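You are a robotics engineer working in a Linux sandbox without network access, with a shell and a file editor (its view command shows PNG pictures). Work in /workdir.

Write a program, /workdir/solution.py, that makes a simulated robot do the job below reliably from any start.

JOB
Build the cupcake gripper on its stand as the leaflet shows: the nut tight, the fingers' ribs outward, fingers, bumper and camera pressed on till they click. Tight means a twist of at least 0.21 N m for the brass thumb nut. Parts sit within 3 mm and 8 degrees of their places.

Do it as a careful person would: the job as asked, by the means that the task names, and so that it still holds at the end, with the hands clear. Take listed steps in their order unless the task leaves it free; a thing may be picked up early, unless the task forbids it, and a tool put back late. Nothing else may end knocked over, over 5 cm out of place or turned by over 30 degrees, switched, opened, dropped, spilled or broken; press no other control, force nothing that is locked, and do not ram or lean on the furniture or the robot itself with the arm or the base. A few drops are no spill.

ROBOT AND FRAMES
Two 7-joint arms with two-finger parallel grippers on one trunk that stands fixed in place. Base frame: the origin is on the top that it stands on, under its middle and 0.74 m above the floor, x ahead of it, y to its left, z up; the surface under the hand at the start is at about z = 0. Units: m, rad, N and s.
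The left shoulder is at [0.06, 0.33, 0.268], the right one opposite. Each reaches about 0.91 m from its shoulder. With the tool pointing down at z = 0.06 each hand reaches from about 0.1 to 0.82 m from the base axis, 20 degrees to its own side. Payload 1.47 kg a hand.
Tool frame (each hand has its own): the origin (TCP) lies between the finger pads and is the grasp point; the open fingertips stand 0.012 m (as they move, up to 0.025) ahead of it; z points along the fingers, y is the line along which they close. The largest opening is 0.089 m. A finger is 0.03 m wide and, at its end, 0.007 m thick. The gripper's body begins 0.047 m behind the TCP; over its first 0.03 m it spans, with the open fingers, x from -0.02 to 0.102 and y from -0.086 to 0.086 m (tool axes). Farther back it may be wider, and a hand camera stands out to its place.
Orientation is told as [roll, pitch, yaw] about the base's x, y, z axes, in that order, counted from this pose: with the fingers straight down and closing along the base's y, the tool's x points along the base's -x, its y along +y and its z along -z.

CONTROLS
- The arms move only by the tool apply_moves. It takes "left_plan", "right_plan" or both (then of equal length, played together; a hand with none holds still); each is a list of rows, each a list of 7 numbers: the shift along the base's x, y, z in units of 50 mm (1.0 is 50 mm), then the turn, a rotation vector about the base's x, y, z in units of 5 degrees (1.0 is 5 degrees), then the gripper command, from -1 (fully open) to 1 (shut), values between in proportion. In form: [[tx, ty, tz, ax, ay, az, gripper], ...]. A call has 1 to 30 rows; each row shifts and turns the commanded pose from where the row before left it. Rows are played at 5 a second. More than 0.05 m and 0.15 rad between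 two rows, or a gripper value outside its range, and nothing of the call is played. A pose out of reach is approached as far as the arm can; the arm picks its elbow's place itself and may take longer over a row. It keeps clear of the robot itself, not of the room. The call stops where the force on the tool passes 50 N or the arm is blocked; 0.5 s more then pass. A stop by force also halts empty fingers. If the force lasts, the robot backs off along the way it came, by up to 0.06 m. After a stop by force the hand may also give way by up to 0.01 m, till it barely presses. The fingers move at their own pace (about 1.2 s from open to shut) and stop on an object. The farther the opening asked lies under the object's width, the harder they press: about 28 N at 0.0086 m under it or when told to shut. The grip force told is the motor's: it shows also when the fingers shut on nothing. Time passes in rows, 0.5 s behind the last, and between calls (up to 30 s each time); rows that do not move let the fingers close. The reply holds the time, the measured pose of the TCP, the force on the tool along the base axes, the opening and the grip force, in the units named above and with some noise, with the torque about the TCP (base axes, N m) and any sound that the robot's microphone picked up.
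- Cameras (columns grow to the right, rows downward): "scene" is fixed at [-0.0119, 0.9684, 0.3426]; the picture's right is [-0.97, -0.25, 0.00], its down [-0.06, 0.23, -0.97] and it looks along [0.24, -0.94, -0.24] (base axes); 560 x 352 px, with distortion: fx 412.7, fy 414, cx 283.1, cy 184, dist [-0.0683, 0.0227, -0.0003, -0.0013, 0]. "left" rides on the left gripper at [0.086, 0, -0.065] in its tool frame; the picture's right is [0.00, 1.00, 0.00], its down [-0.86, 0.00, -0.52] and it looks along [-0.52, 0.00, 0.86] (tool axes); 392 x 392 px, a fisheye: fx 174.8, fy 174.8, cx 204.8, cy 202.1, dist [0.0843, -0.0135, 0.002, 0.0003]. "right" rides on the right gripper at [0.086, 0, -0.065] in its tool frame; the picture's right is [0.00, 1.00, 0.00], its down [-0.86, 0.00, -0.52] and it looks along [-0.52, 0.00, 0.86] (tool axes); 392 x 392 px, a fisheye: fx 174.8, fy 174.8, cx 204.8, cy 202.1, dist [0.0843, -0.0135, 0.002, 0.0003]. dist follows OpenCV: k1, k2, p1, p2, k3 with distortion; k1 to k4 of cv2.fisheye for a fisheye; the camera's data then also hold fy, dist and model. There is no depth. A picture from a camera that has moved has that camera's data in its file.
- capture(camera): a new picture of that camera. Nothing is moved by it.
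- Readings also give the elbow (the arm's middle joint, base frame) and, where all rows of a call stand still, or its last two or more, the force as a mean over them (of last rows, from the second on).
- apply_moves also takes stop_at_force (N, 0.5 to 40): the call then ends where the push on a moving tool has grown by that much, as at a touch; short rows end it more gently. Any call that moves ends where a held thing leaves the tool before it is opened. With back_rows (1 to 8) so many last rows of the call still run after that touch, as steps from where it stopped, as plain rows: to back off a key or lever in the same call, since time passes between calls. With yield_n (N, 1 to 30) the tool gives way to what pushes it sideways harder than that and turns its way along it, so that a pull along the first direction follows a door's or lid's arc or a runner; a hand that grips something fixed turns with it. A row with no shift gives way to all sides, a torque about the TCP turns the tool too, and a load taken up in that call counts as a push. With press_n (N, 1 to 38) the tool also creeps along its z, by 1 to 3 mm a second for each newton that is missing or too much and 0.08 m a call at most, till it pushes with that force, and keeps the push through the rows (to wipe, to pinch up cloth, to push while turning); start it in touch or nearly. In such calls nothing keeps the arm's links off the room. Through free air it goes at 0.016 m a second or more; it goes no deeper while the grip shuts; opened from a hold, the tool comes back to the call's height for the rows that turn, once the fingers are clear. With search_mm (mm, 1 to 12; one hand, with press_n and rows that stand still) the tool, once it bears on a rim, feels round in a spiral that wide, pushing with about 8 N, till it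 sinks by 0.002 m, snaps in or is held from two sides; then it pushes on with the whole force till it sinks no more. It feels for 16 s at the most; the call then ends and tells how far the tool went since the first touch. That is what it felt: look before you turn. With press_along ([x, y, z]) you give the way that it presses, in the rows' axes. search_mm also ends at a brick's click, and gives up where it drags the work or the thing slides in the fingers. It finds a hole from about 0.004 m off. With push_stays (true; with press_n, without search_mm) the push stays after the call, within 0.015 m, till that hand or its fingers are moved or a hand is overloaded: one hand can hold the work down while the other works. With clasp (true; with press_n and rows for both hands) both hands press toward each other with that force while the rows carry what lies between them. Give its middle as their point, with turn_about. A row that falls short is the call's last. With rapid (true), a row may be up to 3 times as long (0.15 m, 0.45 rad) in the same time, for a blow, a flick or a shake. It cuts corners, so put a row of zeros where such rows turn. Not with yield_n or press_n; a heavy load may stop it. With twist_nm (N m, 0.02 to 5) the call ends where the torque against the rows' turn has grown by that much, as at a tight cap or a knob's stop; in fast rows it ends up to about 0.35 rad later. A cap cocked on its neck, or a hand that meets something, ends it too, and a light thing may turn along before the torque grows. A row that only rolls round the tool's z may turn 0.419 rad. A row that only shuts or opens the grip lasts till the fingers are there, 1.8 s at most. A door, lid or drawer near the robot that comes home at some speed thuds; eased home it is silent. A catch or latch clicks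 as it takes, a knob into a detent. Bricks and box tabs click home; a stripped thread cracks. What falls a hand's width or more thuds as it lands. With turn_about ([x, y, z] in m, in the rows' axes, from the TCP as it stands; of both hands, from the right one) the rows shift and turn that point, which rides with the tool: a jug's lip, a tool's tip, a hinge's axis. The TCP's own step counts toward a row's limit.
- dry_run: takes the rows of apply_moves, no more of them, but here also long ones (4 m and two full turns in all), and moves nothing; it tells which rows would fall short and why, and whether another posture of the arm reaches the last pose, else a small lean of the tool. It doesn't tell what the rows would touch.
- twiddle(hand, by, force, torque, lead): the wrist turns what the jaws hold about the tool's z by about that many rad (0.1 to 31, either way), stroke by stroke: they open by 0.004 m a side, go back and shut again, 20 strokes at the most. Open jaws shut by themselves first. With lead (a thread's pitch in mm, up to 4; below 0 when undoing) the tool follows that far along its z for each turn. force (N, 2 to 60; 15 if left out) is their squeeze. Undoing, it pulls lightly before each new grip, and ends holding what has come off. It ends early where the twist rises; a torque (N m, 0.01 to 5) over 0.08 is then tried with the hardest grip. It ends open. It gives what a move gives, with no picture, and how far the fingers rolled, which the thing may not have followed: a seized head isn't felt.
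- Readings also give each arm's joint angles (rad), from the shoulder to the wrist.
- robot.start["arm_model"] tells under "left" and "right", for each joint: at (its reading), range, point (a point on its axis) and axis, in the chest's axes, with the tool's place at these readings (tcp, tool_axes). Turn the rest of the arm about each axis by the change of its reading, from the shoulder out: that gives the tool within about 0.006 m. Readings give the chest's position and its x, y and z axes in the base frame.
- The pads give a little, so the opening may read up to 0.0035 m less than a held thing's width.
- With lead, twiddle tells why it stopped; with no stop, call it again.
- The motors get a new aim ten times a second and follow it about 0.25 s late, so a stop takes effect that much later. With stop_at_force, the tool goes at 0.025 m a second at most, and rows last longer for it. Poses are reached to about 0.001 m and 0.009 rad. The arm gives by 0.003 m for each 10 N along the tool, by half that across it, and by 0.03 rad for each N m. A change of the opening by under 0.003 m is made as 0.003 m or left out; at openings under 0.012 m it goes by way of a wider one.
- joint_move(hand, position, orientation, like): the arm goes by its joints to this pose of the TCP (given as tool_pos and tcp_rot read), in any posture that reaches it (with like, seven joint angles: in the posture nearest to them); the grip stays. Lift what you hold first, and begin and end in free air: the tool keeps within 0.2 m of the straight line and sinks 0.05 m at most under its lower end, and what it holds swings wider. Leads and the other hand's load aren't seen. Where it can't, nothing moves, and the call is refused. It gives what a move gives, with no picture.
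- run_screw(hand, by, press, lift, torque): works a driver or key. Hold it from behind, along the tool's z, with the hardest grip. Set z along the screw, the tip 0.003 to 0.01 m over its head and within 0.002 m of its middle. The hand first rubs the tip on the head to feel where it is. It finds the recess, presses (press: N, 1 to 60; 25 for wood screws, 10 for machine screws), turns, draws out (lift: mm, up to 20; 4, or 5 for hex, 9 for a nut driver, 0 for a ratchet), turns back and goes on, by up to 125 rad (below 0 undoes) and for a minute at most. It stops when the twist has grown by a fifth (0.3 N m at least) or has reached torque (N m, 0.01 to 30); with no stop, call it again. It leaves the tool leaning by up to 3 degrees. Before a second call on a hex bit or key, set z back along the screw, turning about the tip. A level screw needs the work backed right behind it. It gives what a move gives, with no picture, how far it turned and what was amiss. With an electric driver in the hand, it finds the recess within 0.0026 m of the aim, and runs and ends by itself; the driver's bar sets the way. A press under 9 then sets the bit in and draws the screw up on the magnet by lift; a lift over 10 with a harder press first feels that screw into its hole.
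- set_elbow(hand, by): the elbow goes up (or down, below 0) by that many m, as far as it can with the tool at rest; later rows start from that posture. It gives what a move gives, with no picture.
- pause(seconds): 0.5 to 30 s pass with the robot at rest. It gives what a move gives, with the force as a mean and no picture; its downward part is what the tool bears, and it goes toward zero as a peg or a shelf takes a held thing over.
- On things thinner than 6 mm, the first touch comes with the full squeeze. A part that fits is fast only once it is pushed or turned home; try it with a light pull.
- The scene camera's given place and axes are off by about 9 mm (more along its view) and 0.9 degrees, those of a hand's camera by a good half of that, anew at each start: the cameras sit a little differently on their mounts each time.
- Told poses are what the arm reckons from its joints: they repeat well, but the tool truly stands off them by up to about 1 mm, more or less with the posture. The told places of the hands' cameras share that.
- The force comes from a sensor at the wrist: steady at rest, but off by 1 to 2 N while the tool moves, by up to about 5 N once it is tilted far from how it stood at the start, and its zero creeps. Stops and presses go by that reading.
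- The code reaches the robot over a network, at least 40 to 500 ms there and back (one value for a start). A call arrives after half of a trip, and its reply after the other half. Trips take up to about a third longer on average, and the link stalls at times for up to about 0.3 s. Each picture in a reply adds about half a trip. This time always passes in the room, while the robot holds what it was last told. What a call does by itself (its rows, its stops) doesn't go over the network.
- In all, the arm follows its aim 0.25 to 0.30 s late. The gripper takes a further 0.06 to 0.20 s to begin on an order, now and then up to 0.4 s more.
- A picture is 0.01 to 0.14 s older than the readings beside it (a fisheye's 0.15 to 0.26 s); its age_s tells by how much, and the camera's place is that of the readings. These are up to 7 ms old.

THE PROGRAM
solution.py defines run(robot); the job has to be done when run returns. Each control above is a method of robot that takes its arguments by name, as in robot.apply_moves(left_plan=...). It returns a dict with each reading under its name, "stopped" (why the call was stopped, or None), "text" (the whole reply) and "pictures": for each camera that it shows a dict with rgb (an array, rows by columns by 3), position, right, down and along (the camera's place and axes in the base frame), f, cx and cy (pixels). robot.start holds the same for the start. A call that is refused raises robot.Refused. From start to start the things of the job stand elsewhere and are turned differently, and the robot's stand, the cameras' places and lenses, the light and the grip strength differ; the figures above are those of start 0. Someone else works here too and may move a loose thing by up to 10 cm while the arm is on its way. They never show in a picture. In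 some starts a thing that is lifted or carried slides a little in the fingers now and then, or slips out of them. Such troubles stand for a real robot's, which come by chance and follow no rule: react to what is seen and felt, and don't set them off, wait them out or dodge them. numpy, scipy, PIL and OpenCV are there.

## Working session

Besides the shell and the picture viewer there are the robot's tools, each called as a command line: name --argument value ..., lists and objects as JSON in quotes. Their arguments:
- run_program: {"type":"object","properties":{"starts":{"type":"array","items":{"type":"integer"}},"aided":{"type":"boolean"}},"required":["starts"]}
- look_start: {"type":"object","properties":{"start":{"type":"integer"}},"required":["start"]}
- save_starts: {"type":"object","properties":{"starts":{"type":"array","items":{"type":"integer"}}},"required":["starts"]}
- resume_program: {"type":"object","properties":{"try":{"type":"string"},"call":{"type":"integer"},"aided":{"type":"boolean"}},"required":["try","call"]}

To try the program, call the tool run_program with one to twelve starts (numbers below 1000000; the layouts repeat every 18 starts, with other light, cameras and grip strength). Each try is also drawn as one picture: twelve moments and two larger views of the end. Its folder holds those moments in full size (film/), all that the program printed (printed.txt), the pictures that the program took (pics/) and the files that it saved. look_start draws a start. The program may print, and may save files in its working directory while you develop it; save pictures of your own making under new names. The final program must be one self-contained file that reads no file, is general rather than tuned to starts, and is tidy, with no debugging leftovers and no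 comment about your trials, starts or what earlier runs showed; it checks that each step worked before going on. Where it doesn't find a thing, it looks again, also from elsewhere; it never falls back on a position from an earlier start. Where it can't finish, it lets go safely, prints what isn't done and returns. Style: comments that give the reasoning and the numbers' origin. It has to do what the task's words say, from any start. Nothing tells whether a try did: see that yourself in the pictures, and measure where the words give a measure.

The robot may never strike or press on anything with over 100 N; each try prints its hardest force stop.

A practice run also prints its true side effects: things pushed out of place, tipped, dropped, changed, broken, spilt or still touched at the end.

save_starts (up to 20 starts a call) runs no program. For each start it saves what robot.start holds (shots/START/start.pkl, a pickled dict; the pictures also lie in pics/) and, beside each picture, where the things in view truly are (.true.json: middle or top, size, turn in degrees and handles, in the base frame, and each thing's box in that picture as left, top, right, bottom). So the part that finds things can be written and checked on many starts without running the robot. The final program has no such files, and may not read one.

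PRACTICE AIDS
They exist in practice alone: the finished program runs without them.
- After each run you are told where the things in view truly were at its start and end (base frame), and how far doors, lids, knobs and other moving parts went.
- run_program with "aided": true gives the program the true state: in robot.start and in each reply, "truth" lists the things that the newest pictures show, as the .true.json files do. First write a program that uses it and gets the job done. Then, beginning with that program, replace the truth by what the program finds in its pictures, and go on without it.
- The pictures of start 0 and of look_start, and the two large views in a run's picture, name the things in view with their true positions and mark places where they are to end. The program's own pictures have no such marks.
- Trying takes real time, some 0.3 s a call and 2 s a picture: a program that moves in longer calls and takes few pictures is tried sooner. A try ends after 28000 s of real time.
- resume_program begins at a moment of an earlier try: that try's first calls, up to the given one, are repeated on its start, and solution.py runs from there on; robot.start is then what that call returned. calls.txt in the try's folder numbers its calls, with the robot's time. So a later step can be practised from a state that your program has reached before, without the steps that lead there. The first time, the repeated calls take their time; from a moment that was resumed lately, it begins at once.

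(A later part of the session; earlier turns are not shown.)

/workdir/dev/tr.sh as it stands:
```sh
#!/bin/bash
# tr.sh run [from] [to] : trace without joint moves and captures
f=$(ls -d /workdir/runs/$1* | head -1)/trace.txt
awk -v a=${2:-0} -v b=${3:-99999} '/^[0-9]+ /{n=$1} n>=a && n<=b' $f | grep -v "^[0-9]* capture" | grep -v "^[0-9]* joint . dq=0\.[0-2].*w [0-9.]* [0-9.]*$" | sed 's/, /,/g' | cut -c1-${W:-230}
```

```bash
cd /workdir && W=220 dev/tr.sh 014 150 420 | grep -v "^    [~+]" | head -130
```

```text
150 apply r stop_a=5 n=2 d=[0.6,0.3,0.0] g=1.0 p [384.1,70.7,128.5] r [-0.1,0.3,179.9] F [0.1,0.5,-0.1] Tz 0.0 w 24.0 28.0
151 apply r stop_a=4 n=9 d=[-0.2,-0.0,-19.9] g=1.0 p [384.1,71.0,109.5] r [0.1,0.0,179.6] F [0.4,0.9,1.1] Tz -0.01 w 24.0 28.0
152 apply r n=3 d=[0.0,0.0,0.0] g=0.11 p [384.2,71.0,108.6] r [0.2,-0.4,179.6] F [0.5,0.7,-0.2] Tz 0.0 w 40.0 0.1
153 apply r n=5 d=[0.0,0.0,60.0] g=0.11 p [384.2,70.9,169.3] r [0.2,-0.4,179.6] F [0.2,0.6,0.0] Tz 0.0 w 40.0 0.1
INSPECT mount@[381.3,69.9,87.0] y-0 r0 d0.27 (np.float32(0.0),np.float32(0.0))  truth[0.7,1.1,0.0] yaw0.0 tilt0 hub hub@[340.0,70.1,73.5] y-0 r0 d0.19  truth[-0.0,0.9,0.5] yaw90.0 tilt0
STATE 154 mount
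CHOSE mount@[349.9,344.0,19.0] y113 r0 d0.14 left pinch0 lean0 open44 cost1.0/0.6 final=True goal[296.0,70.2,68.0] cpu25
160 apply l n=3 d=[0.0,0.0,0.0] g=0.02 p [348.4,346.4,100.9] r [-0.1,0.1,112.8] F [0.8,-0.9,0.5] Tz -0.01 w 44.0 0.1
162 apply l stop_a=5 n=5 d=[2.5,-0.0,-48.0] g=0.02 p [351.5,345.7,53.4] r [0.1,0.0,111.3] F [0.7,-0.8,0.6] Tz -0.01 w 44.0 0.0
163 apply l stop_a=5 n=2 d=[-0.6,0.7,-0.5] g=0.02 p [351.0,346.9,52.4] r [0.1,0.0,111.3] F [0.8,-0.9,0.6] Tz -0.02 w 44.0 0.1
164 apply l stop_a=5 n=2 d=[-0.1,-0.5,0.5] g=0.02 p [351.3,345.9,53.4] r [0.1,0.0,111.3] F [0.9,-0.6,0.5] Tz -0.03 w 44.0 0.0
165 apply l stop_a=5 n=6 d=[-0.4,0.5,-12.5] g=0.02 p [351.0,346.9,40.2] r [0.1,0.0,111.3] F [0.9,-0.6,0.6] Tz 0.0 w 44.0 0.1
166 apply l stop_a=5 n=2 d=[-0.1,-0.5,0.7] g=0.02 p [350.2,345.8,41.2] r [0.1,0.0,110.8] F [0.8,-0.7,0.7] Tz -0.01 w 44.0 0.0
167 apply l stop_a=5 n=2 d=[0.7,0.6,-0.3] g=0.02 p [351.3,346.0,41.2] r [0.1,0.0,111.3] F [0.8,-0.7,0.6] Tz -0.02 w 44.0 0.0
169 apply l n=3 d=[0.0,0.0,0.0] g=1.0 p [350.8,347.0,41.3] r [-0.3,0.1,111.3] F [1.0,-0.7,1.2] Tz -0.01 w 24.0 27.7
170 apply l n=5 d=[-0.3,-0.9,59.6] g=1.0 p [351.2,345.7,100.8] r [-0.1,-0.4,110.3] F [0.8,-0.7,0.3] Tz -0.01 w 24.0 28.2
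174 apply l stop_a=5 n=4 d=[-0.1,-0.2,-33.8] g=1.0 p [296.8,69.5,128.1] r [-0.1,0.1,179.9] F [0.9,-0.8,0.3] Tz -0.01 w 24.0 27.8
175 apply l stop_a=4 n=9 d=[-0.2,-0.1,-19.9] g=1.0 p [296.9,69.4,109.7] r [0.1,-0.3,179.8] F [0.5,-0.7,1.6] Tz -0.02 w 24.0 27.7 stopped in row 9 (left hand): FORCE
176 apply l n=3 d=[0.0,0.0,0.0] g=0.11 p [296.8,69.4,109.7] r [-0.1,0.2,179.9] F [0.8,-0.6,0.6] Tz -0.02 w 40.0 0.1
177 apply l n=5 d=[0.0,0.0,60.0] g=0.11 p [296.8,69.2,169.4] r [-0.1,0.2,179.9] F [0.8,-0.7,0.6] Tz -0.02 w 40.0 0.0
INSPECT mount@[298.5,69.7,87.0] y-179 r0 d0.11 (np.float32(0.95053244),np.float32(0.959024))  truth[-0.5,0.3,-0.0] yaw180.0 tilt0 hub hub@[339.7,70.1,73.5] y1 r0 d0.19  truth[0.3,-0.1,0.5] yaw91.0 tilt0
STATE 178 mount
182 apply l n=3 d=[0.0,0.0,0.0] g=-0.35 p [118.2,523.6,152.0] r [0.0,-0.1,90.2] F [0.9,-0.7,0.3] Tz -0.02 w 60.0 0.0
CHOSE mount@[117.9,466.2,19.0] y-123 r0 d0.19 left pinch0 lean20 open44 cost2.9/0.1 final=False goal[377.2,260.0,0.0] cpu27
185 apply l n=3 d=[0.0,0.0,0.0] g=0.02 p [130.6,484.4,89.9] r [-0.1,-20.0,-123.2] F [0.8,-0.8,0.5] Tz -0.04 w 44.0 0.0
187 apply l stop_a=5 n=5 d=[-9.4,-13.8,-45.5] g=0.02 p [122.0,470.2,44.1] r [-0.1,-20.0,-123.2] F [1.0,-0.7,0.4] Tz -0.08 w 44.0 0.1
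188 apply l stop_a=5 n=2 d=[-0.8,0.4,0.3] g=0.02 p [121.2,471.2,44.1] r [-0.1,-19.9,-123.7] F [0.8,-0.8,0.4] Tz -0.06 w 44.0 0.1
189 apply l stop_a=5 n=2 d=[0.0,-0.6,0.3] g=0.02 p [121.1,470.2,44.1] r [0.3,-20.3,-123.3] F [0.9,-0.7,0.4] Tz -0.05 w 44.0 0.1
190 apply l stop_a=5 n=5 d=[-2.1,-3.0,-11.0] g=0.02 p [118.4,467.1,33.3] r [0.0,-20.1,-123.6] F [1.0,-0.8,0.4] Tz -0.08 w 44.0 0.2
192 apply l n=3 d=[0.0,0.0,0.0] g=1.0 p [118.5,467.2,33.3] r [0.0,-20.0,-123.6] F [1.0,-0.9,0.6] Tz -0.07 w 24.0 27.5
193 apply l n=5 d=[-0.1,-1.7,59.8] g=1.0 p [118.2,465.2,94.5] r [0.0,-19.8,-120.3] F [0.9,-0.9,0.1] Tz -0.05 w 24.0 27.7
196 apply l stop_a=5 n=4 d=[1.0,1.1,-41.7] g=1.0 p [383.2,260.7,41.2] r [-0.1,-20.1,-179.8] F [0.8,-1.1,0.2] Tz -0.04 w 24.0 28.0
197 apply l stop_a=3 n=9 d=[0.1,-1.4,-10.9] g=1.0 p [384.0,259.3,33.9] r [-0.1,-20.0,179.7] F [0.6,-1.1,0.8] Tz -0.05 w 24.0 28.3 stopped in row 8 (left hand): FORCE
198 apply l n=3 d=[0.0,0.0,0.0] g=0.11 p [383.8,259.2,33.9] r [0.2,-20.0,179.6] F [1.0,-1.0,0.3] Tz -0.05 w 40.0 0.1
199 apply l n=5 d=[20.5,0.0,56.4] g=0.11 p [404.0,259.6,90.5] r [0.2,-19.9,179.6] F [0.8,-1.0,0.1] Tz -0.05 w 40.0 0.1
STATE 200 mount
CHOSE mount@[380.6,259.9,19.0] y179 r0 d0.15 right pinch0 lean0 open44 cost0.1/0.5 final=True goal[340.1,26.1,68.0] cpu29
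207 apply r n=3 d=[0.0,0.0,0.0] g=0.02 p [377.8,260.5,101.1] r [0.0,0.1,179.6] F [0.5,0.7,-0.3] Tz 0.0 w 44.0 0.0
209 apply r stop_a=5 n=5 d=[-0.1,0.2,-48.2] g=0.02 p [377.7,260.9,53.5] r [0.0,0.1,179.0] F [0.5,0.7,-0.1] Tz 0.0 w 44.0 0.0
210 apply r stop_a=5 n=2 d=[0.0,-0.2,-0.6] g=0.02 p [377.7,260.9,53.4] r [0.1,-0.4,179.6] F [0.5,0.6,-0.4] Tz 0.0 w 44.0 0.1
211 apply r stop_a=5 n=6 d=[0.0,-0.2,-12.5] g=0.02 p [378.2,261.1,40.6] r [0.0,0.1,179.6] F [0.6,0.5,-0.1] Tz 0.0 w 44.0 0.0
212 apply r stop_a=5 n=2 d=[-0.5,-0.4,0.3] g=0.02 p [377.0,260.7,40.7] r [0.0,0.1,179.0] F [0.3,0.5,-0.2] Tz 0.0 w 44.0 0.1
213 apply r stop_a=5 n=2 d=[0.7,0.0,0.2] g=0.02 p [378.0,261.1,40.7] r [0.0,0.1,179.6] F [0.5,0.3,-0.2] Tz 0.0 w 44.0 0.0
215 apply r n=3 d=[0.0,0.0,0.0] g=1.0 p [378.0,261.1,40.8] r [0.0,0.1,179.5] F [0.5,0.7,0.1] Tz -0.01 w 24.0 28.4
216 apply r n=6 d=[-0.3,-0.4,60.1] g=1.0 p [377.7,259.9,100.8] r [0.0,-0.3,179.6] F [0.6,0.4,-0.5] Tz -0.01 w 24.0 27.9
221 apply r stop_a=5 n=4 d=[-0.1,0.5,-34.6] g=1.0 p [339.9,27.3,128.5] r [0.0,0.0,-89.5] F [0.6,0.6,-0.3] Tz 0.0 w 24.0 28.3
222 apply r stop_a=5 n=2 d=[0.0,-0.2,-0.8] g=1.0 p [340.1,26.9,127.0] r [0.0,0.0,-89.5] F [0.5,0.6,-0.1] Tz 0.0 w 24.0 27.6
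223 apply r stop_a=5 n=2 d=[-0.2,0.2,0.7] g=1.0 p [340.3,27.1,128.1] r [0.0,0.0,-89.5] F [0.4,0.5,-0.1] Tz -0.01 w 24.0 27.8
224 apply r stop_a=4 n=10 d=[-0.4,0.0,-20.4] g=1.0 p [340.2,27.6,121.7] r [0.0,0.0,-89.5] F [0.4,0.6,0.6] Tz -0.01 w 24.0 28.0 stopped in row 5 (right hand): FORCE
225 apply r press_=10 search=3 press_=[0,0,-1] n=3 d=[0.0,0.0,0.0] g=1.0 p [339.7,25.8,108.9] r [-0.5,0.6,-89.4] F [0.4,0.7,0.1] Tz 0.01 w 24.0 28.2 the right tool went since the first touch: [-0.0011,-0.0027,-0.0128] st
226 apply r n=3 d=[0.0,0.0,0.0] g=0.11 p [339.8,25.9,108.8] r [-0.5,0.7,-89.4] F [0.2,0.7,0.1] Tz 0.0 w 40.0 0.0
227 apply r n=5 d=[0.0,0.0,60.0] g=0.11 p [339.3,26.0,168.4] r [-0.5,0.7,-89.4] F [0.3,0.7,0.0] Tz -0.01 w 40.0 0.1
INSPECT mount@[340.1,28.8,87.0] y-89 r0 d0.15 (np.float32(0.0),np.float32(0.0))  truth[-0.1,0.2,-0.0] yaw-89.0 tilt0 hub hub@[339.7,70.1,73.5] y1 r0 d0.19  truth[0.3,0.9,0.5] yaw90.0 tilt0
STATE 228 disc
231 apply r n=3 d=[0.0,0.0,0.0] g=-0.35 p [171.5,-34.9,138.0] r [0.0,0.0,0.0] F [0.3,0.5,0.1] Tz -0.01 w 60.0 0.0
CHOSE disc@[115.2,-35.7,4.5] y0 r0 d0.35 left pinch0 lean10 open76 cost1.2/0.5 final=False goal[380.0,260.0,0.0] cpu32
242 apply l n=3 d=[0.0,0.0,0.0] g=-0.71 p [129.5,-36.5,85.8] r [0.0,-10.1,180.0] F [1.1,-1.3,0.1] Tz -0.04 w 76.0 0.0
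244 apply l stop_a=5 n=5 d=[-8.2,1.0,-47.2] g=-0.71 p [122.6,-35.5,39.0] r [0.0,-10.1,180.0] F [1.0,-1.3,0.6] Tz -0.03 w 76.0 0.1
245 apply l stop_a=5 n=2 d=[-1.3,-0.0,-0.4] g=-0.71 p [120.4,-36.0,38.4] r [0.0,-10.1,180.0] F [1.3,-1.3,0.4] Tz -0.03 w 76.0 0.0
246 apply l stop_a=5 n=2 d=[0.9,0.5,0.2] g=-0.71 p [121.7,-35.9,39.2] r [-0.1,-9.6,180.0] F [1.1,-1.4,0.2] Tz -0.03 w 76.0 0.0
247 apply l stop_a=5 n=6 d=[-2.4,0.4,-12.5] g=-0.71 p [119.6,-35.1,26.0] r [0.0,-10.1,180.0] F [1.1,-1.2,0.4] Tz -0.02 w 76.0 0.1
248 apply l stop_a=5 n=2 d=[-0.3,-0.4,0.7] g=-0.71 p [118.7,-35.2,27.2] r [0.0,-10.1,180.0] F [1.1,-1.3,0.3] Tz -0.04 w 76.0 0.0
249 apply l stop_a=5 n=2 d=[0.6,-0.3,-0.5] g=-0.71 p [119.8,-35.9,26.1] r [0.0,-10.1,180.0] F [1.2,-1.1,0.2] Tz -0.04 w 76.0 0.0
251 apply l n=3 d=[0.0,0.0,0.0] g=1.0 p [119.8,-35.8,26.1] r [0.0,-10.1,180.0] F [0.9,-1.0,0.6] Tz -0.03 w 52.0 27.4
252 apply l n=3 d=[0.0,0.0,0.0] g=-0.71 p [119.8,-35.8,26.1] r [0.0,-10.1,180.0] F [1.0,-1.2,0.3] Tz -0.05 w 76.0 0.2
253 apply l n=6 d=[9.9,0.3,59.7] g=-0.71 p [129.7,-34.6,86.2] r [0.0,-10.1,180.0] F [0.8,-1.1,0.1] Tz -0.05 w 76.0 0.0
PRINT Trying again: the jaws shut to 52.0 mm on the disc.
STATE 253 disc
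CHOSE disc@[114.6,-35.5,4.5] y0 r0 d0.19 right pinch0 lean10 open76 cost1.9/0.7 final=False goal[380.0,260.0,0.0] cpu36
263 apply r n=3 d=[0.0,0.0,0.0] g=-0.71 p [128.5,-34.9,85.8] r [-0.1,-10.1,-180.0] F [0.8,0.6,-0.2] Tz 0.01 w 76.0 0.0
265 apply r stop_a=5 n=5 d=[-8.1,0.1,-47.2] g=-0.71 p [120.6,-34.7,38.7] r [0.0,-10.1,-180.0] F [0.6,0.7,-0.1] Tz 0.02 w 76.0 0.1
266 apply r stop_a=5 n=6 d=[-2.2,-0.1,-12.0] g=-0.71 p [119.0,-34.1,26.7] r [-0.1,-10.1,-180.0] F [0.3,0.6,-0.1] Tz 0.02 w 76.0 0.2
267 apply r stop_a=5 n=2 d=[-0.6,-0.7,0.0] g=-0.71 p [118.2,-35.7,26.6] r [0.4,-9.9,179.9] F [0.4,0.5,-0.2] Tz 0.01 w 76.0 0.1
268 apply r stop_a=5 n=2 d=[0.2,0.9,0.1] g=-0.71 p [118.8,-34.6,26.6] r [-0.1,-10.1,180.0] F [0.5,0.6,-0.2] Tz 0.01 w 76.0 0.0
270 apply r n=3 d=[0.0,0.0,0.0] g=1.0 p [118.8,-34.5,26.8] r [-0.2,-9.6,-180.0] F [0.9,0.9,0.7] Tz 0.0 w 51.5 27.3
271 apply r n=3 d=[0.0,0.0,0.0] g=-0.71 p [118.8,-34.5,26.8] r [-0.2,-9.6,-180.0] F [0.6,0.7,0.1] Tz 0.01 w 76.0 0.1
272 apply r n=5 d=[10.0,-0.3,59.0] g=-0.71 p [128.3,-34.9,86.3] r [0.2,-10.3,179.9] F [0.6,0.6,0.0] Tz 0.01 w 76.0 0.1
PRINT Trying again: the jaws shut to 51.5 mm on the disc.
STATE 272 disc
CHOSE disc@[115.4,-34.9,4.5] y0 r0 d0.25 left pinch1 lean10 open76 cost1.3/0.5 final=False goal[380.0,260.0,0.0] cpu39
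286 apply l stop_a=5 n=5 d=[-8.9,-1.3,-46.9] g=-0.71 p [122.9,-32.5,38.8] r [0.0,-9.7,-165.1] F [0.9,-1.2,0.2] Tz -0.04 w 76.0 0.0
287 apply l stop_a=5 n=2 d=[0.1,-0.1,-0.6] g=-0.71 p [123.0,-32.3,38.0] r [0.0,-10.2,-164.6] F [0.7,-1.3,0.2] Tz -0.04 w 76.0 0.0
288 apply l stop_a=5 n=5 d=[-2.0,-0.9,-11.6] g=-0.71 p [121.2,-33.7,26.4] r [-0.1,-9.7,-165.0] F [0.6,-1.2,0.1] Tz -0.03 w 76.0 0.1
290 apply l n=3 d=[0.0,0.0,0.0] g=1.0 p [121.3,-33.6,26.6] r [0.0,-9.8,-165.1] F [0.5,-1.0,0.4] Tz -0.03 w 55.5 27.2
291 apply l n=5 d=[-0.6,0.4,59.8] g=1.0 p [121.0,-33.4,86.2] r [0.2,-10.2,-165.1] F [0.8,-1.3,-0.7] Tz -0.05 w 55.5 27.2
295 apply l stop_a=5 n=4 d=[0.8,-0.1,-41.3] g=1.0 p [386.2,257.5,34.9] r [0.1,-10.0,164.7] F [0.8,-1.3,-0.5] Tz -0.03 w 55.5 26.9
296 apply l stop_a=3 n=9 d=[0.0,0.1,-11.5] g=1.0 p [386.9,257.3,26.4] r [0.1,-10.0,164.7] F [0.7,-1.3,0.3] Tz -0.04 w 55.5 27.5 stopped in row 8 (left hand): FORCE
297 apply l n=3 d=[0.0,0.0,0.0] g=-0.62 p [386.9,257.4,26.4] r [0.1,-10.0,164.7] F [0.8,-1.3,0.0] Tz -0.03 w 72.5 0.0
298 apply l n=5 d=[10.1,-2.7,59.1] g=-0.62 p [396.0,254.6,86.1] r [0.1,-9.9,164.7] F [0.8,-1.2,-0.1] Tz -0.04 w 72.5 0.1
STATE 299 disc
CHOSE disc@[380.6,259.8,4.5] y-30 r0 d0.16 right pinch6 lean0 open76 cost0.0/0.5 final=True goal[340.0,70.1,96.5] cpu42
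307 apply r stop_a=5 n=5 d=[-0.0,-0.0,-48.4] g=-0.71 p [380.5,260.8,36.6] r [0.0,0.0,-120.1] F [0.6,0.9,0.2] Tz 0.0 w 76.0 0.0
308 apply r stop_a=5 n=6 d=[-0.0,-0.2,-12.0] g=-0.71 p [380.6,260.4,24.8] r [0.0,-0.1,-120.1] F [0.7,0.6,0.1] Tz 0.0 w 76.0 0.2
310 apply r n=3 d=[0.0,0.0,0.0] g=1.0 p [380.7,260.4,25.0] r [-0.1,-0.1,-119.8] F [0.7,0.5,0.4] Tz -0.01 w 51.5 27.4
311 apply r n=3 d=[0.0,0.0,0.0] g=-0.71 p [380.7,260.4,25.0] r [-0.1,-0.1,-119.8] F [0.6,0.8,0.3] Tz -0.01 w 76.0 0.0
312 apply r n=5 d=[-0.2,0.2,59.6] g=-0.71 p [380.3,260.4,84.4] r [-0.1,-0.1,-119.8] F [0.6,0.9,0.1] Tz -0.01 w 76.0 0.1
PRINT Trying again: the jaws shut to 51.5 mm on the disc.
STATE 312 disc
CHOSE disc@[380.6,259.8,4.5] y-30 r0 d1.00 right pinch4 lean0 open76 cost0.1/0.5 final=True goal[340.0,70.1,96.5] cpu45
319 apply r stop_a=5 n=5 d=[-0.2,-0.2,-48.8] g=-0.71 p [380.2,260.5,35.5] r [0.0,0.2,-149.9] F [0.6,0.5,0.2] Tz 0.0 w 76.0 0.0
320 apply r stop_a=5 n=2 d=[0.3,0.1,1.1] g=-0.71 p [380.3,260.4,36.7] r [-0.2,-0.3,-149.9] F [0.7,0.7,0.2] Tz 0.0 w 76.0 0.0
321 apply r stop_a=5 n=6 d=[0.2,0.2,-12.1] g=-0.71 p [380.8,260.6,24.1] r [0.0,0.2,-150.4] F [0.7,0.8,0.2] Tz -0.01 w 76.0 0.1
323 apply r n=3 d=[0.0,0.0,0.0] g=1.0 p [380.7,260.6,24.3] r [0.0,0.2,-150.4] F [0.6,0.7,0.3] Tz 0.01 w 55.3 26.9
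324 apply r n=6 d=[-0.2,-0.0,60.3] g=1.0 p [380.4,260.8,85.0] r [0.3,-0.4,-149.9] F [0.7,0.6,-0.5] Tz -0.01 w 55.3 27.7
329 apply r stop_a=5 n=4 d=[0.3,0.0,-33.9] g=1.0 p [340.2,71.4,152.7] r [0.2,0.2,-135.0] F [0.8,0.7,-0.4] Tz -0.01 w 55.3 27.6
330 apply r stop_a=5 n=2 d=[-0.1,-0.4,-0.6] g=1.0 p [340.3,71.4,152.6] r [0.2,0.2,-135.0] F [0.6,0.6,-0.5] Tz -0.01 w 55.3 27.2
331 apply r stop_a=5 n=2 d=[-0.2,-0.4,-0.5] g=1.0 p [340.2,70.4,151.5] r [-0.2,-0.4,-135.5] F [0.9,0.8,-0.2] Tz -0.01 w 55.3 27.4
332 apply r stop_a=4 n=14 d=[-0.1,0.6,-31.9] g=1.0 p [340.1,70.8,118.9] r [0.1,0.0,-134.9] F [0.8,0.7,-0.1] Tz 0.0 w 55.3 26.9
333 apply r n=3 d=[0.0,0.0,0.0] g=-0.62 p [340.1,70.8,118.8] r [0.1,0.0,-134.9] F [0.7,0.6,-0.1] Tz 0.0 w 72.5 0.1
334 apply r n=6 d=[0.0,0.0,65.5] g=-0.62 p [339.8,70.6,184.3] r [0.1,0.1,-134.9] F [0.7,0.6,-0.1] Tz -0.01 w 72.5 0.0
INSPECT disc@[340.0,70.1,91.5] y-15 r0 d1.00 (np.float32(0.0),np.float32(0.0))  truth[-0.0,-0.1,0.5] yaw-35.0 tilt0 hub hub@[339.7,70.1,73.5] y1 r0 d0.19  truth[0.3,0.9,0.5] yaw90.0 tilt0
STATE 335 nut
CHOSE nut@[506.1,-170.1,8.0] y0 r0 d0.25 right pinch0 lean0 open49 cost0.0/0.0 final=True goal[340.0,70.1,103.0] cpu49
342 apply r n=3 d=[0.0,0.0,0.0] g=-0.11 p [506.0,-170.4,88.6] r [0.0,-0.1,180.0] F [1.0,0.7,0.2] Tz -0.01 w 49.5 0.0
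344 apply r stop_a=5 n=5 d=[-0.1,1.0,-47.9] g=-0.11 p [505.3,-168.4,40.7] r [0.0,-0.1,180.0] F [0.8,0.6,-0.1] Tz 0.0 w 49.5 0.0
345 apply r stop_a=5 n=2 d=[0.6,-1.0,0.0] g=-0.11 p [506.4,-169.3,40.6] r [0.0,-0.1,180.0] F [0.9,0.7,0.0] Tz 0.0 w 49.5 0.0
346 apply r stop_a=5 n=5 d=[-0.5,-0.1,-11.9] g=-0.11 p [505.6,-170.3,29.1] r [-0.1,0.4,180.0] F [0.9,0.7,0.1] Tz -0.01 w 49.5 0.0
347 apply r stop_a=5 n=2 d=[0.3,0.9,-0.4] g=-0.11 p [506.6,-168.7,28.9] r [0.0,-0.1,180.0] F [0.9,0.8,0.0] Tz -0.01 w 49.5 0.0
348 apply r stop_a=5 n=2 d=[-0.7,-0.7,-0.2] g=-0.11 p [505.5,-169.1,28.0] r [0.0,-0.1,180.0] F [1.1,0.9,0.0] Tz 0.0 w 49.5 0.1
350 apply r n=3 d=[0.0,0.0,0.0] g=1.0 p [505.6,-169.1,28.0] r [0.0,-0.1,180.0] F [1.2,0.6,0.0] Tz -0.01 w 29.3 27.9
351 apply r n=6 d=[0.3,-0.3,60.7] g=1.0 p [506.1,-169.3,88.5] r [0.0,-0.1,180.0] F [1.0,0.7,-0.4] Tz -0.01 w 29.3 27.6
355 apply r stop_a=5 n=4 d=[-1.5,1.0,-35.1] g=1.0 p [338.5,71.6,155.6] r [-0.3,0.1,-134.9] F [0.9,0.5,-0.4] Tz 0.0 w 29.3 27.9
356 apply r stop_a=5 n=2 d=[1.1,-1.1,0.4] g=1.0 p [339.7,70.8,156.5] r [0.2,-0.1,-134.9] F [1.2,0.5,-0.6] Tz -0.01 w 29.3 27.9
357 apply r stop_a=5 n=2 d=[-0.1,-0.3,-0.5] g=1.0 p [339.7,70.8,156.0] r [0.2,-0.1,-135.4] F [1.0,0.6,-0.6] Tz -0.01 w 29.3 27.7
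358 apply r stop_a=4 n=12 d=[-0.1,-0.3,-26.0] g=1.0 p [339.6,70.3,150.0] r [-0.3,0.1,-135.4] F [1.0,0.6,-0.5] Tz -0.01 w 29.3 27.8 stopped in row 4 (right hand): FORCE
359 apply r press_=8 search=3 press_=[0,0,-1] n=3 d=[0.0,0.0,0.0] g=1.0 p [340.1,70.2,129.4] r [0.3,1.6,-140.1] F [1.0,-0.3,0.3] Tz 0.01 w 28.5 27.6 the right tool went since the first touch: [-0.0001,-0.0001,-0.0019] st
360 apply r n=3 d=[0.0,0.0,0.0] g=-0.02 p [340.1,70.2,129.4] r [0.3,1.6,-140.1] F [1.0,0.6,0.0] Tz -0.01 w 45.2 0.1
361 apply r n=5 d=[0.0,0.0,60.0] g=-0.02 p [340.1,70.7,189.2] r [0.2,1.6,-140.1] F [1.2,0.8,-0.1] Tz -0.01 w 45.2 0.0
INSPECT nut@[340.0,70.1,104.0] y45 r0 d0.25 (np.float32(0.0),np.float32(0.0))  truth[-0.0,-0.1,7.0] yaw147.0 tilt0 hub hub@[339.7,70.1,73.5] y1 r0 d0.19  truth[0.3,0.9,0.5] yaw90.0 tilt0
363 apply r n=3 d=[0.0,0.0,0.0] g=0.05 p [340.1,69.6,188.9] r [0.2,1.5,-140.1] F [0.9,0.7,0.0] Tz -0.01 w 42.5 0.1
```

```bash
cd /workdir && W=260 dev/tr.sh 014 363 470 | cut -c1-260 | head -70; cat dev/e12_full.py | tail -70
```

```text
363 apply r n=3 d=[0.0,0.0,0.0] g=0.05 p [340.1,69.6,188.9] r [0.2,1.5,-140.1] F [0.9,0.7,0.0] Tz -0.01 w 42.5 0.1
364 apply r stop_a=5 n=5 d=[-0.2,1.2,-45.2] g=0.05 p [339.5,71.5,144.4] r [0.3,0.3,-140.1] F [1.0,0.7,0.2] Tz 0.0 w 42.5 0.0
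365 apply r stop_a=5 n=2 d=[0.4,-0.7,-0.7] g=0.05 p [339.5,70.9,143.0] r [0.1,-0.2,-140.1] F [0.8,0.7,-0.1] Tz -0.01 w 42.5 0.0
366 apply r stop_a=5 n=2 d=[0.4,-0.1,0.7] g=0.05 p [340.4,71.0,143.8] r [-0.4,0.0,-140.1] F [0.9,0.6,0.1] Tz -0.01 w 42.5 0.0
367 apply r stop_a=5 n=6 d=[-0.5,-0.2,-12.1] g=0.05 p [339.5,70.6,132.3] r [0.1,-0.2,-140.1] F [0.8,0.8,0.0] Tz -0.01 w 42.5 0.1
368 apply r stop_a=5 n=2 d=[0.4,0.2,-0.6] g=0.05 p [340.4,70.8,131.3] r [0.1,-0.2,-140.1] F [0.9,0.7,0.0] Tz 0.0 w 42.5 0.0
369 apply r stop_a=5 n=2 d=[-0.5,0.0,0.4] g=0.05 p [340.2,70.8,132.3] r [-0.1,0.3,-140.1] F [1.0,0.5,0.0] Tz -0.01 w 42.5 0.1
370 twidd r by=14 force=15 torque=0.3 lead=2 p [340.1,69.2,129.7] r [-0.5,0.2,138.0] F [1.3,0.6,-0.1] Tz -0.01 w 42.8 0.2 fingers rolled: 13.998 strokes: 6
371 twidd r by=14 force=15 torque=0.3 lead=2 p [339.6,69.7,126.7] r [0.7,1.3,-124.8] F [1.1,0.6,-0.1] Tz -0.01 w 42.8 0.0 fingers rolled: 13.998 strokes: 6
372 twidd r by=14 force=15 torque=0.3 lead=2 p [339.4,70.0,124.6] r [0.5,1.6,-148.3] F [1.1,1.0,0.1] Tz -0.01 w 42.8 0.1 fingers rolled: 10.716 strokes: 6 stopped: the twist at the wrist rose to the torque asked for
373 apply r n=3 d=[0.0,0.0,0.0] g=1.0 p [339.4,70.0,124.6] r [0.4,1.6,-148.3] F [1.1,0.6,0.3] Tz 0.02 w 28.5 28.1
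374 apply r twist_=0.26 n=10 d=[0.0,0.0,0.0] g=1.0 p [339.5,70.0,124.6] r [0.4,1.6,-148.9] F [1.5,1.0,0.3] Tz -0.06 w 28.5 27.7 stopped in row 3 (right hand): the torque grew by the amount asked
375 apply r n=3 d=[0.0,0.0,0.0] g=0.01 p [339.5,70.0,124.5] r [0.4,1.6,-148.6] F [1.2,0.7,0.4] Tz -0.01 w 43.5 0.1
376 apply r n=6 d=[0.0,0.0,70.0] g=0.01 p [339.6,69.4,194.8] r [0.4,1.6,-148.6] F [1.1,0.8,0.1] Tz -0.01 w 43.5 0.1
    ~ finger@[331.7,-50.4,11.2] y-161 r2 d0.39 by 36.0  truth[-1.7,-0.6,-0.2] yaw-160.0 tilt92
INSPECT nut@[340.0,70.1,104.0] y45 r0 d0.25 (np.float32(0.0),np.float32(0.0))  truth[-0.0,-0.1,-0.0] yaw105.0 tilt0 hub hub@[339.7,70.1,73.5] y1 r0 d0.19  truth[0.3,0.9,0.5] yaw90.0 tilt0
STATE 377 bumper
CHOSE bumper@[424.4,-167.1,8.5] y0 r0 d0.23 right pinch1 lean0 open52 cost0.0/0.0 final=True goal[340.0,70.1,114.0] cpu53
380 apply r n=3 d=[0.0,0.0,0.0] g=-0.17 p [423.8,-166.3,87.4] r [0.0,0.0,-165.0] F [1.1,0.8,0.3] Tz 0.0 w 51.5 0.0
382 apply r stop_a=5 n=5 d=[0.4,-0.1,-47.9] g=-0.17 p [424.3,-166.3,39.5] r [0.0,0.0,-165.0] F [1.2,0.8,0.4] Tz 0.0 w 51.5 0.0
383 apply r stop_a=5 n=5 d=[-0.1,-0.1,-12.0] g=-0.17 p [424.3,-166.2,27.7] r [0.0,0.0,-165.0] F [1.2,0.7,0.2] Tz 0.01 w 51.5 0.1
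385 apply r n=3 d=[0.0,0.0,0.0] g=1.0 p [424.4,-166.2,27.9] r [0.0,0.0,-165.0] F [1.0,0.8,0.6] Tz 0.0 w 31.5 27.7
386 apply r n=5 d=[-0.2,-0.2,59.6] g=1.0 p [424.2,-166.5,87.1] r [0.0,0.0,-165.0] F [1.2,0.8,0.0] Tz 0.0 w 31.5 28.2
390 apply r stop_a=5 n=4 d=[0.0,-0.4,-33.6] g=1.0 p [340.3,70.5,155.8] r [-0.1,-0.1,-120.5] F [1.2,0.8,0.5] Tz 0.01 w 31.5 28.3
391 apply r stop_a=4 n=8 d=[-0.4,0.4,-15.1] g=1.0 p [340.3,71.5,143.4] r [0.0,0.0,-120.1] F [1.4,0.4,1.1] Tz 0.01 w 31.5 27.8 stopped in row 8 (right hand): FORCE
392 apply r press_=20 search=3 press_=[0,0,-1] n=3 d=[0.0,0.0,0.0] g=1.0 p [340.1,70.7,142.1] r [-0.2,1.5,-120.0] F [1.0,0.6,0.9] Tz 0.01 w 31.5 28.2 the right tool went since the first touch: [-0.0002,-0.001,-0.0011] heard: snap stopped in row 3 (right hand):
393 apply r n=3 d=[0.0,0.0,0.0] g=-0.08 p [340.2,70.8,142.1] r [-0.2,1.5,-120.0] F [1.1,0.9,0.4] Tz 0.0 w 48.5 0.1
394 apply r n=5 d=[0.0,0.0,60.0] g=-0.08 p [340.2,70.7,202.5] r [-0.2,1.6,-119.9] F [1.2,0.8,0.3] Tz 0.0 w 48.5 0.0
INSPECT bumper@[340.0,70.1,122.5] y45 r0 d0.23 (np.float32(0.0),np.float32(0.0))  truth[-0.0,-0.1,0.5] yaw-140.0 tilt0 hub hub@[339.7,70.1,73.5] y1 r0 d0.19  truth[0.3,0.9,0.5] yaw90.0 tilt0
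STATE 395 finger
CHOSE finger@[331.2,-52.2,11.2] y-161 r2 d0.25 left pinch1 lean0 open44 cost0.0/0.4 final=False goal[397.5,-174.3,12.4] cpu54
402 apply l n=3 d=[0.0,0.0,0.0] g=0.01 p [340.1,-83.4,87.9] r [0.0,0.0,109.4] F [1.2,-1.2,0.2] Tz -0.01 w 44.5 0.0
    ~ finger@[331.8,-52.7,11.2] y-162 r2 d0.17 by 1.4  truth[-1.8,1.7,-0.2] yaw-160.0 tilt92
404 apply l stop_a=5 n=5 d=[-0.1,-0.5,-47.8] g=0.01 p [339.8,-83.6,40.8] r [0.0,0.0,108.4] F [1.1,-1.3,0.4] Tz 0.0 w 44.5 0.0
405 apply l stop_a=5 n=2 d=[0.2,-0.3,-0.7] g=0.01 p [339.8,-84.6,39.6] r [0.0,0.0,108.4] F [1.1,-1.2,0.4] Tz 0.0 w 44.5 0.1
406 apply l stop_a=5 n=2 d=[0.2,0.7,0.5] g=0.01 p [340.6,-83.0,40.6] r [0.0,0.0,108.4] F [1.1,-1.4,0.3] Tz 0.0 w 44.5 0.0
407 apply l stop_a=5 n=6 d=[-0.6,-0.9,-12.5] g=0.01 p [339.6,-84.1,28.5] r [0.0,0.0,108.4] F [1.0,-1.4,0.5] Tz 0.0 w 44.5 0.0
    ~ finger@[332.9,-57.3,11.2] y-162 r2 d0.13 by 4.9  truth[-2.9,6.3,-0.2] yaw-160.0 tilt92
    ~ finger@[215.2,-103.9,11.2] y105 r2 d0.17 by 1.5  truth[0.8,1.9,-0.2] yaw107.0 tilt92
    ~ camera@[430.9,-14.1,12.0] y65 r1 d0.17 by 51.4  truth[-1.9,-4.9,-0.0] yaw-115.0 tilt90
409 apply l n=5 d=[0.4,0.2,59.6] g=0.01 p [340.9,-84.0,87.5] r [0.0,0.0,108.4] F [1.1,-1.4,0.3] Tz 0.0 w 44.5 0.1
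PRINT Trying again: the finger is not where it was.
STATE 409 finger
CHOSE finger@[332.9,-57.3,11.2] y-162 r2 d0.13 left pinch1 lean0 open44 cost0.0/0.4 final=False goal[397.5,-174.3,12.4] cpu56
    ~ finger@[331.8,-52.2,11.2] y-161 r2 d0.17 by 5.4  truth[-1.8,1.2,-0.2] yaw-160.0 tilt92
PRINT Trying again: the finger is not where it was.
STATE 411 finger
CHOSE finger@[331.8,-52.2,11.2] y-161 r2 d0.17 left pinch1 lean0 open44 cost0.0/0.4 final=False goal[397.5,-174.3,12.4] cpu57
    ~ finger@[331.9,-53.4,11.2] y-161 r2 d0.17 by 1.2  truth[-1.9,2.4,-0.2] yaw-160.0 tilt92
414 apply l stop_a=5 n=5 d=[-0.0,-1.4,-48.0] g=0.01 p [340.0,-84.7,40.3] r [0.1,-0.1,108.7] F [0.9,-1.2,0.4] Tz -0.01 w 44.5 0.1
415 apply l stop_a=5 n=6 d=[0.3,0.1,-12.2] g=0.01 p [340.8,-85.3,28.2] r [0.1,-0.1,108.7] F [1.0,-1.1,0.3] Tz 0.0 w 44.5 0.1
416 apply l stop_a=5 n=2 d=[-0.5,0.7,-0.1] g=0.01 p [340.8,-84.3,28.2] r [0.1,-0.1,108.7] F [1.0,-1.2,0.4] Tz 0.02 w 44.5 0.0
417 apply l stop_a=5 n=2 d=[-0.5,-0.3,-0.1] g=0.01 p [339.4,-84.3,28.4] r [0.1,-0.1,108.7] F [1.1,-1.1,0.3] Tz -0.01 w 44.5 0.1
    ~ finger@[332.8,-56.5,11.2] y-162 r2 d0.13 by 3.3  truth[-2.8,5.5,-0.2] yaw-160.0 tilt92
    ~ finger@[215.2,-103.5,11.2] y105 r2 d0.17 by 0.9  truth[0.8,1.5,-0.2] yaw107.0 tilt92
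    ~ camera@[431.1,-13.9,12.0] y65 r1 d0.18 by 1.8  truth[-2.1,-5.1,-0.0] yaw-115.0 tilt90
419 apply l n=5 d=[0.9,-0.3,59.7] g=0.01 p [340.6,-85.1,87.6] r [-0.1,0.3,108.5] F [1.0,-1.1,0.3] Tz -0.02 w 44.5 0.1
PRINT Trying again: the finger is not where it was.
STATE 419 finger
CHOSE finger@[332.8,-56.5,11.2] y-162 r2 d0.13 left pinch1 lean0 open44 cost0.0/0.4 final=False goal[397.5,-174.3,12.4] cpu58
    ~ finger@[331.7,-52.9,11.2] y-162 r2 d0.17 by 3.8  truth[-1.7,1.9,-0.2] yaw-160.0 tilt92
422 apply l stop_a=5 n=5 d=[-1.1,3.1,-48.3] g=0.01 p [339.9,-84.6,39.7] r [-0.2,-0.2,108.0] F [1.1,-1.2,0.3] Tz 0.0 w 44.5 0.1
423 apply l stop_a=5 n=2 d=[0.0,0.5,0.4] g=0.01 p [339.4,-83.7,39.8] r [0.3,-0.2,108.5] F [1.2,-1.2,0.3] Tz -0.01 w 44.5 0.1
424 apply l stop_a=5 n=2 d=[0.5,-0.4,0.3] g=0.01 p [340.6,-84.4,40.6] r [0.1,0.1,108.6] F [1.1,-1.2,0.5] Tz 0.0 w 44.5 0.0
425 apply l stop_a=5 n=6 d=[-0.7,0.3,-12.5] g=0.01 p [340.0,-83.7,27.7] r [0.2,0.0,108.6] F [1.2,-1.1,0.3] Tz 0.01 w 44.5 0.1
426 apply l stop_a=5 n=2 d=[-0.1,-0.4,0.4] g=0.01 p [339.5,-84.1,28.1] r [-0.4,0.1,108.1] F [1.2,-1.2,0.2] Tz 0.0 w 44.5 0.0
    ~ finger@[332.8,-56.7,11.2] y-162 r2 d0.13 by 4.0  truth[-2.8,5.7,-0.2] yaw-160.0 tilt92
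    ~ finger@[215.5,-104.0,11.2] y106 r2 d0.17 by 0.6  truth[0.5,2.0,-0.2] yaw107.0 tilt92
    ~ camera@[431.2,-13.9,12.0] y64 r1 d0.18 by 1.6  truth[-2.2,-5.1,-0.0] yaw-115.0 tilt90
428 apply l n=6 d=[0.4,-0.0,60.0] g=0.01 p [339.4,-84.3,88.0] r [0.0,-0.1,108.5] F [1.0,-1.4,0.3] Tz -0.02 w 44.5 0.0
    t=min(T,key=lambda t:np.linalg.norm(np.array(t['centre'][:2])-near[:2])); print('   truth',tag,t['name'],t['centre'],t['yaw'],t['tilt'],t['foot_top_z']); return t
def grip(x,h,w=None):
    x.g[h]=1. if w is None else G(w)
    return x.call('apply_moves',**{h+'_plan':[[0,0,0,0,0,0,x.g[h]]]*3})
def j7(x,h,p,R):
    if not hasattr(x,'kin'): x.kin={a:Kin(x.r.start,a) for a in ('left','right')}
    return x.kin[h].planar(p,R)[0][6]
def carry(x,h,p,yaw,**k):
    p0,R=x.pose(h); y0=np.degrees(R2rpy(R)[2]); q0=x.last[h+'_joint angles'][6]; q1=j7(x,h,p,ori(yaw))
    az=np.degrees(np.arctan2(p[1]-x.kin[h].pt[0,1],p[0]-0.06)-np.arctan2(p0[1]-x.kin[h].pt[0,1],p0[0]-0.06))
    want=az+np.degrees(q1-q0)*x.kin[h].ax[6,2]; d=(yaw-y0-want+180)%360-180+want
    if abs(d)>150: x.go(h,(p0+p)/2,ori(y0+d/2))
    return x.go(h,p,ori(yaw),**k)
def fine(x,h,p,R=None):
    x.go(h,p,R,still=1); return x.go(h,p,R,still=1)
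def press(x,h,n,search=None,rows=3,**k):
    if search: k['search_mm']=search
    return x.call('apply_moves',**{h+'_plan':[[0,0,0,0,0,0,x.g[h]]]*rows},press_n=n,**k)
def up(x,h,z,**k):
    p,R=x.pose(h); return x.go(h,[p[0],p[1],z],**k)
def pick(x,h,name,near,ztip,w,wo,place,rel,sym=180,off=0.,pyaws=(0,)):
    """rel: tool yaw minus part yaw"""
    near=np.array(near); jm(x,h,[near[0],near[1],0.2],ori(150 if h=='left' else -150)); grip(x,h,wo)
    t=truth(x,h,name,near); c=np.array(t['centre']); a=np.radians(t['yaw']); c[:2]+=off*np.array([np.cos(a),np.sin(a)])
    opts=[(max(abs(j7(x,h,[c[0],c[1],0.1],ori(t['yaw']+rel+k))),abs(j7(x,h,[*place,0.15],ori(py+rel+k)))),t['yaw']+rel+k,py+rel+k) for k in range(0,360,sym) for py in pyaws]
    _,y,yp=min(opts); carry(x,h,np.array([c[0],c[1],0.15]),y)
    fine(x,h,[c[0],c[1],ztip+tip(w)],ori(y)); brief(x,h,'at grasp'); grip(x,h); brief(x,h,'gripped'); truth(x,h,name,c,'gripped')
    return yp
def setup(robot,n=0):
    x=X(robot); x.last=robot.pause(seconds=0.5)
    if 'arm_model' not in robot.start: robot.start.update({k:v for k,v in pickle.load(open(f'/workdir/shots/{n}/start.pkl','rb')).items() if k in('arm_model','chest position')})
    for h in x.g: x.g[h]=1. if x.last[h+'_grasp_force']>5 else G(x.last[h+'_width'])
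    return x
def best(x,h,p,R):
    K=x.kin[h]; az=np.arctan2(p[1]-K.pt[0,1],p[0]-K.pt[0,0])*K.ax[0,2]
    seeds=np.array([[az,0.2,0,1.6,a,1.2,j] for j in (-2,0,2) for a in (-1,0,1)])
    q,e=K.ik(np.array(p),R,seeds,pref=np.zeros(7)); ok=(e<1e-3)&(q>K.lo+.1).all(1)&(q<K.hi-.1).all(1)
    return q[np.argmin(~ok*10+np.abs(q[:,4]))]
def standup(x,h,o,Rp,th,sg,w,rad,spot,name,du=0.):
    u=-Rp[:,2]; W=np.array([0,0,1.]); th=np.radians(th)
    z=u*np.sin(th)-W*np.cos(th); xx=sg*(u*np.cos(th)+W*np.sin(th)); R=np.c_[xx,np.cross(z,xx),z]
    T=np.array([o[0],o[1],0.0015+0.015*np.sin(th)])-u*(0.0015+du+0.015*np.cos(th)); p=T-tip(w)*z
    pre=p+[0,0,0.15]; jm(x,h,pre,R,best(x,h,pre,R)); grip(x,h,0.05); truth(x,h,name,o,'before')
    x.go(h,p+[0,0,0.02],R); fine(x,h,p,R); brief(x,h,'at'); grip(x,h); brief(x,h,'grip'); truth(x,h,name,o,'gripped')
    Rg=R.T@Rp; pg=R.T@(o-p)
    x.go(h,p+[0,0,0.06],R); R2=rv(np.cross(Rp[:,2],W)*np.pi/2)@R; p2=np.array([*spot,0])-R2@pg
    x.go(h,p2+[0,0,0.06],R2); brief(x,h,'turned'); truth(x,h,name,o,'turned'); print(x.last[h+'_joint angles'])
    x.go(h,p2+[0,0,0.008],R2); x.go(h,p2-[0,0,0.003],R2,stop_at_force=3); brief(x,h,'set'); truth(x,h,name,o,'set')
    grip(x,h,0.055); x.go(h,p2-0.05*R2[:,2]); up(x,h,0.2); truth(x,h,name,o,'left')
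def run(robot):
    x=setup(robot); h='right'; j7(x,h,[.3,-.3,.2],ori(0))
    P=S+0.044*np.array([-1,0])
    x.go(h,x.pose(h)[0]+[0,0,0.003])
    press(x,h,25,3); brief(x,h,'search'); truth(x,h,'blue',P,'pressed')
    x.go(h,x.pose(h)[0]+[0,0,0.005],stop_at_force=4); brief(x,h,'pull')
    grip(x,h,0.04); up(x,h,0.3); truth(x,h,'blue',P,'done')
    a=np.radians(-115); A=np.array([np.cos(a),np.sin(a),0]); B=np.array([-np.sin(a),np.cos(a),0])
    o=np.array([0.429,-0.019,0.012])-0.0215*A
    jm(x,h,[0.429,-0.1,0.3],ori(-115))
    standup(x,h,o,np.c_[B,[0,0,1],A],35,-1,0.024,0.012,[0.42,-0.2],'camera')
    up(x,h,0.3)
    P=S+0.080*np.array([-1,-1])/2**.5
    yp=pick(x,h,'camera',[0.42,-0.2],0.018,0.024,0.05,P,0,90,0.,(45,))
    print(yp); yp=45
    up(x,h,0.24); carry(x,h,np.array([*P,0.24]),yp); fine(x,h,[*P,0.10],ori(yp)); brief(x,h,'above'); truth(x,h,'camera',P,'above')
    x.go(h,[*P,0.07],stop_at_force=4); brief(x,h,'down'); truth(x,h,'camera',P,'down')
    press(x,h,25,3); brief(x,h,'press'); truth(x,h,'camera',P,'pressed')
    x.go(h,x.pose(h)[0]+[0,0,0.005],stop_at_force=4); brief(x,h,'pull')
    grip(x,h,0.04); up(x,h,0.3); truth(x,h,'camera',P,'done')
    x.save()
```

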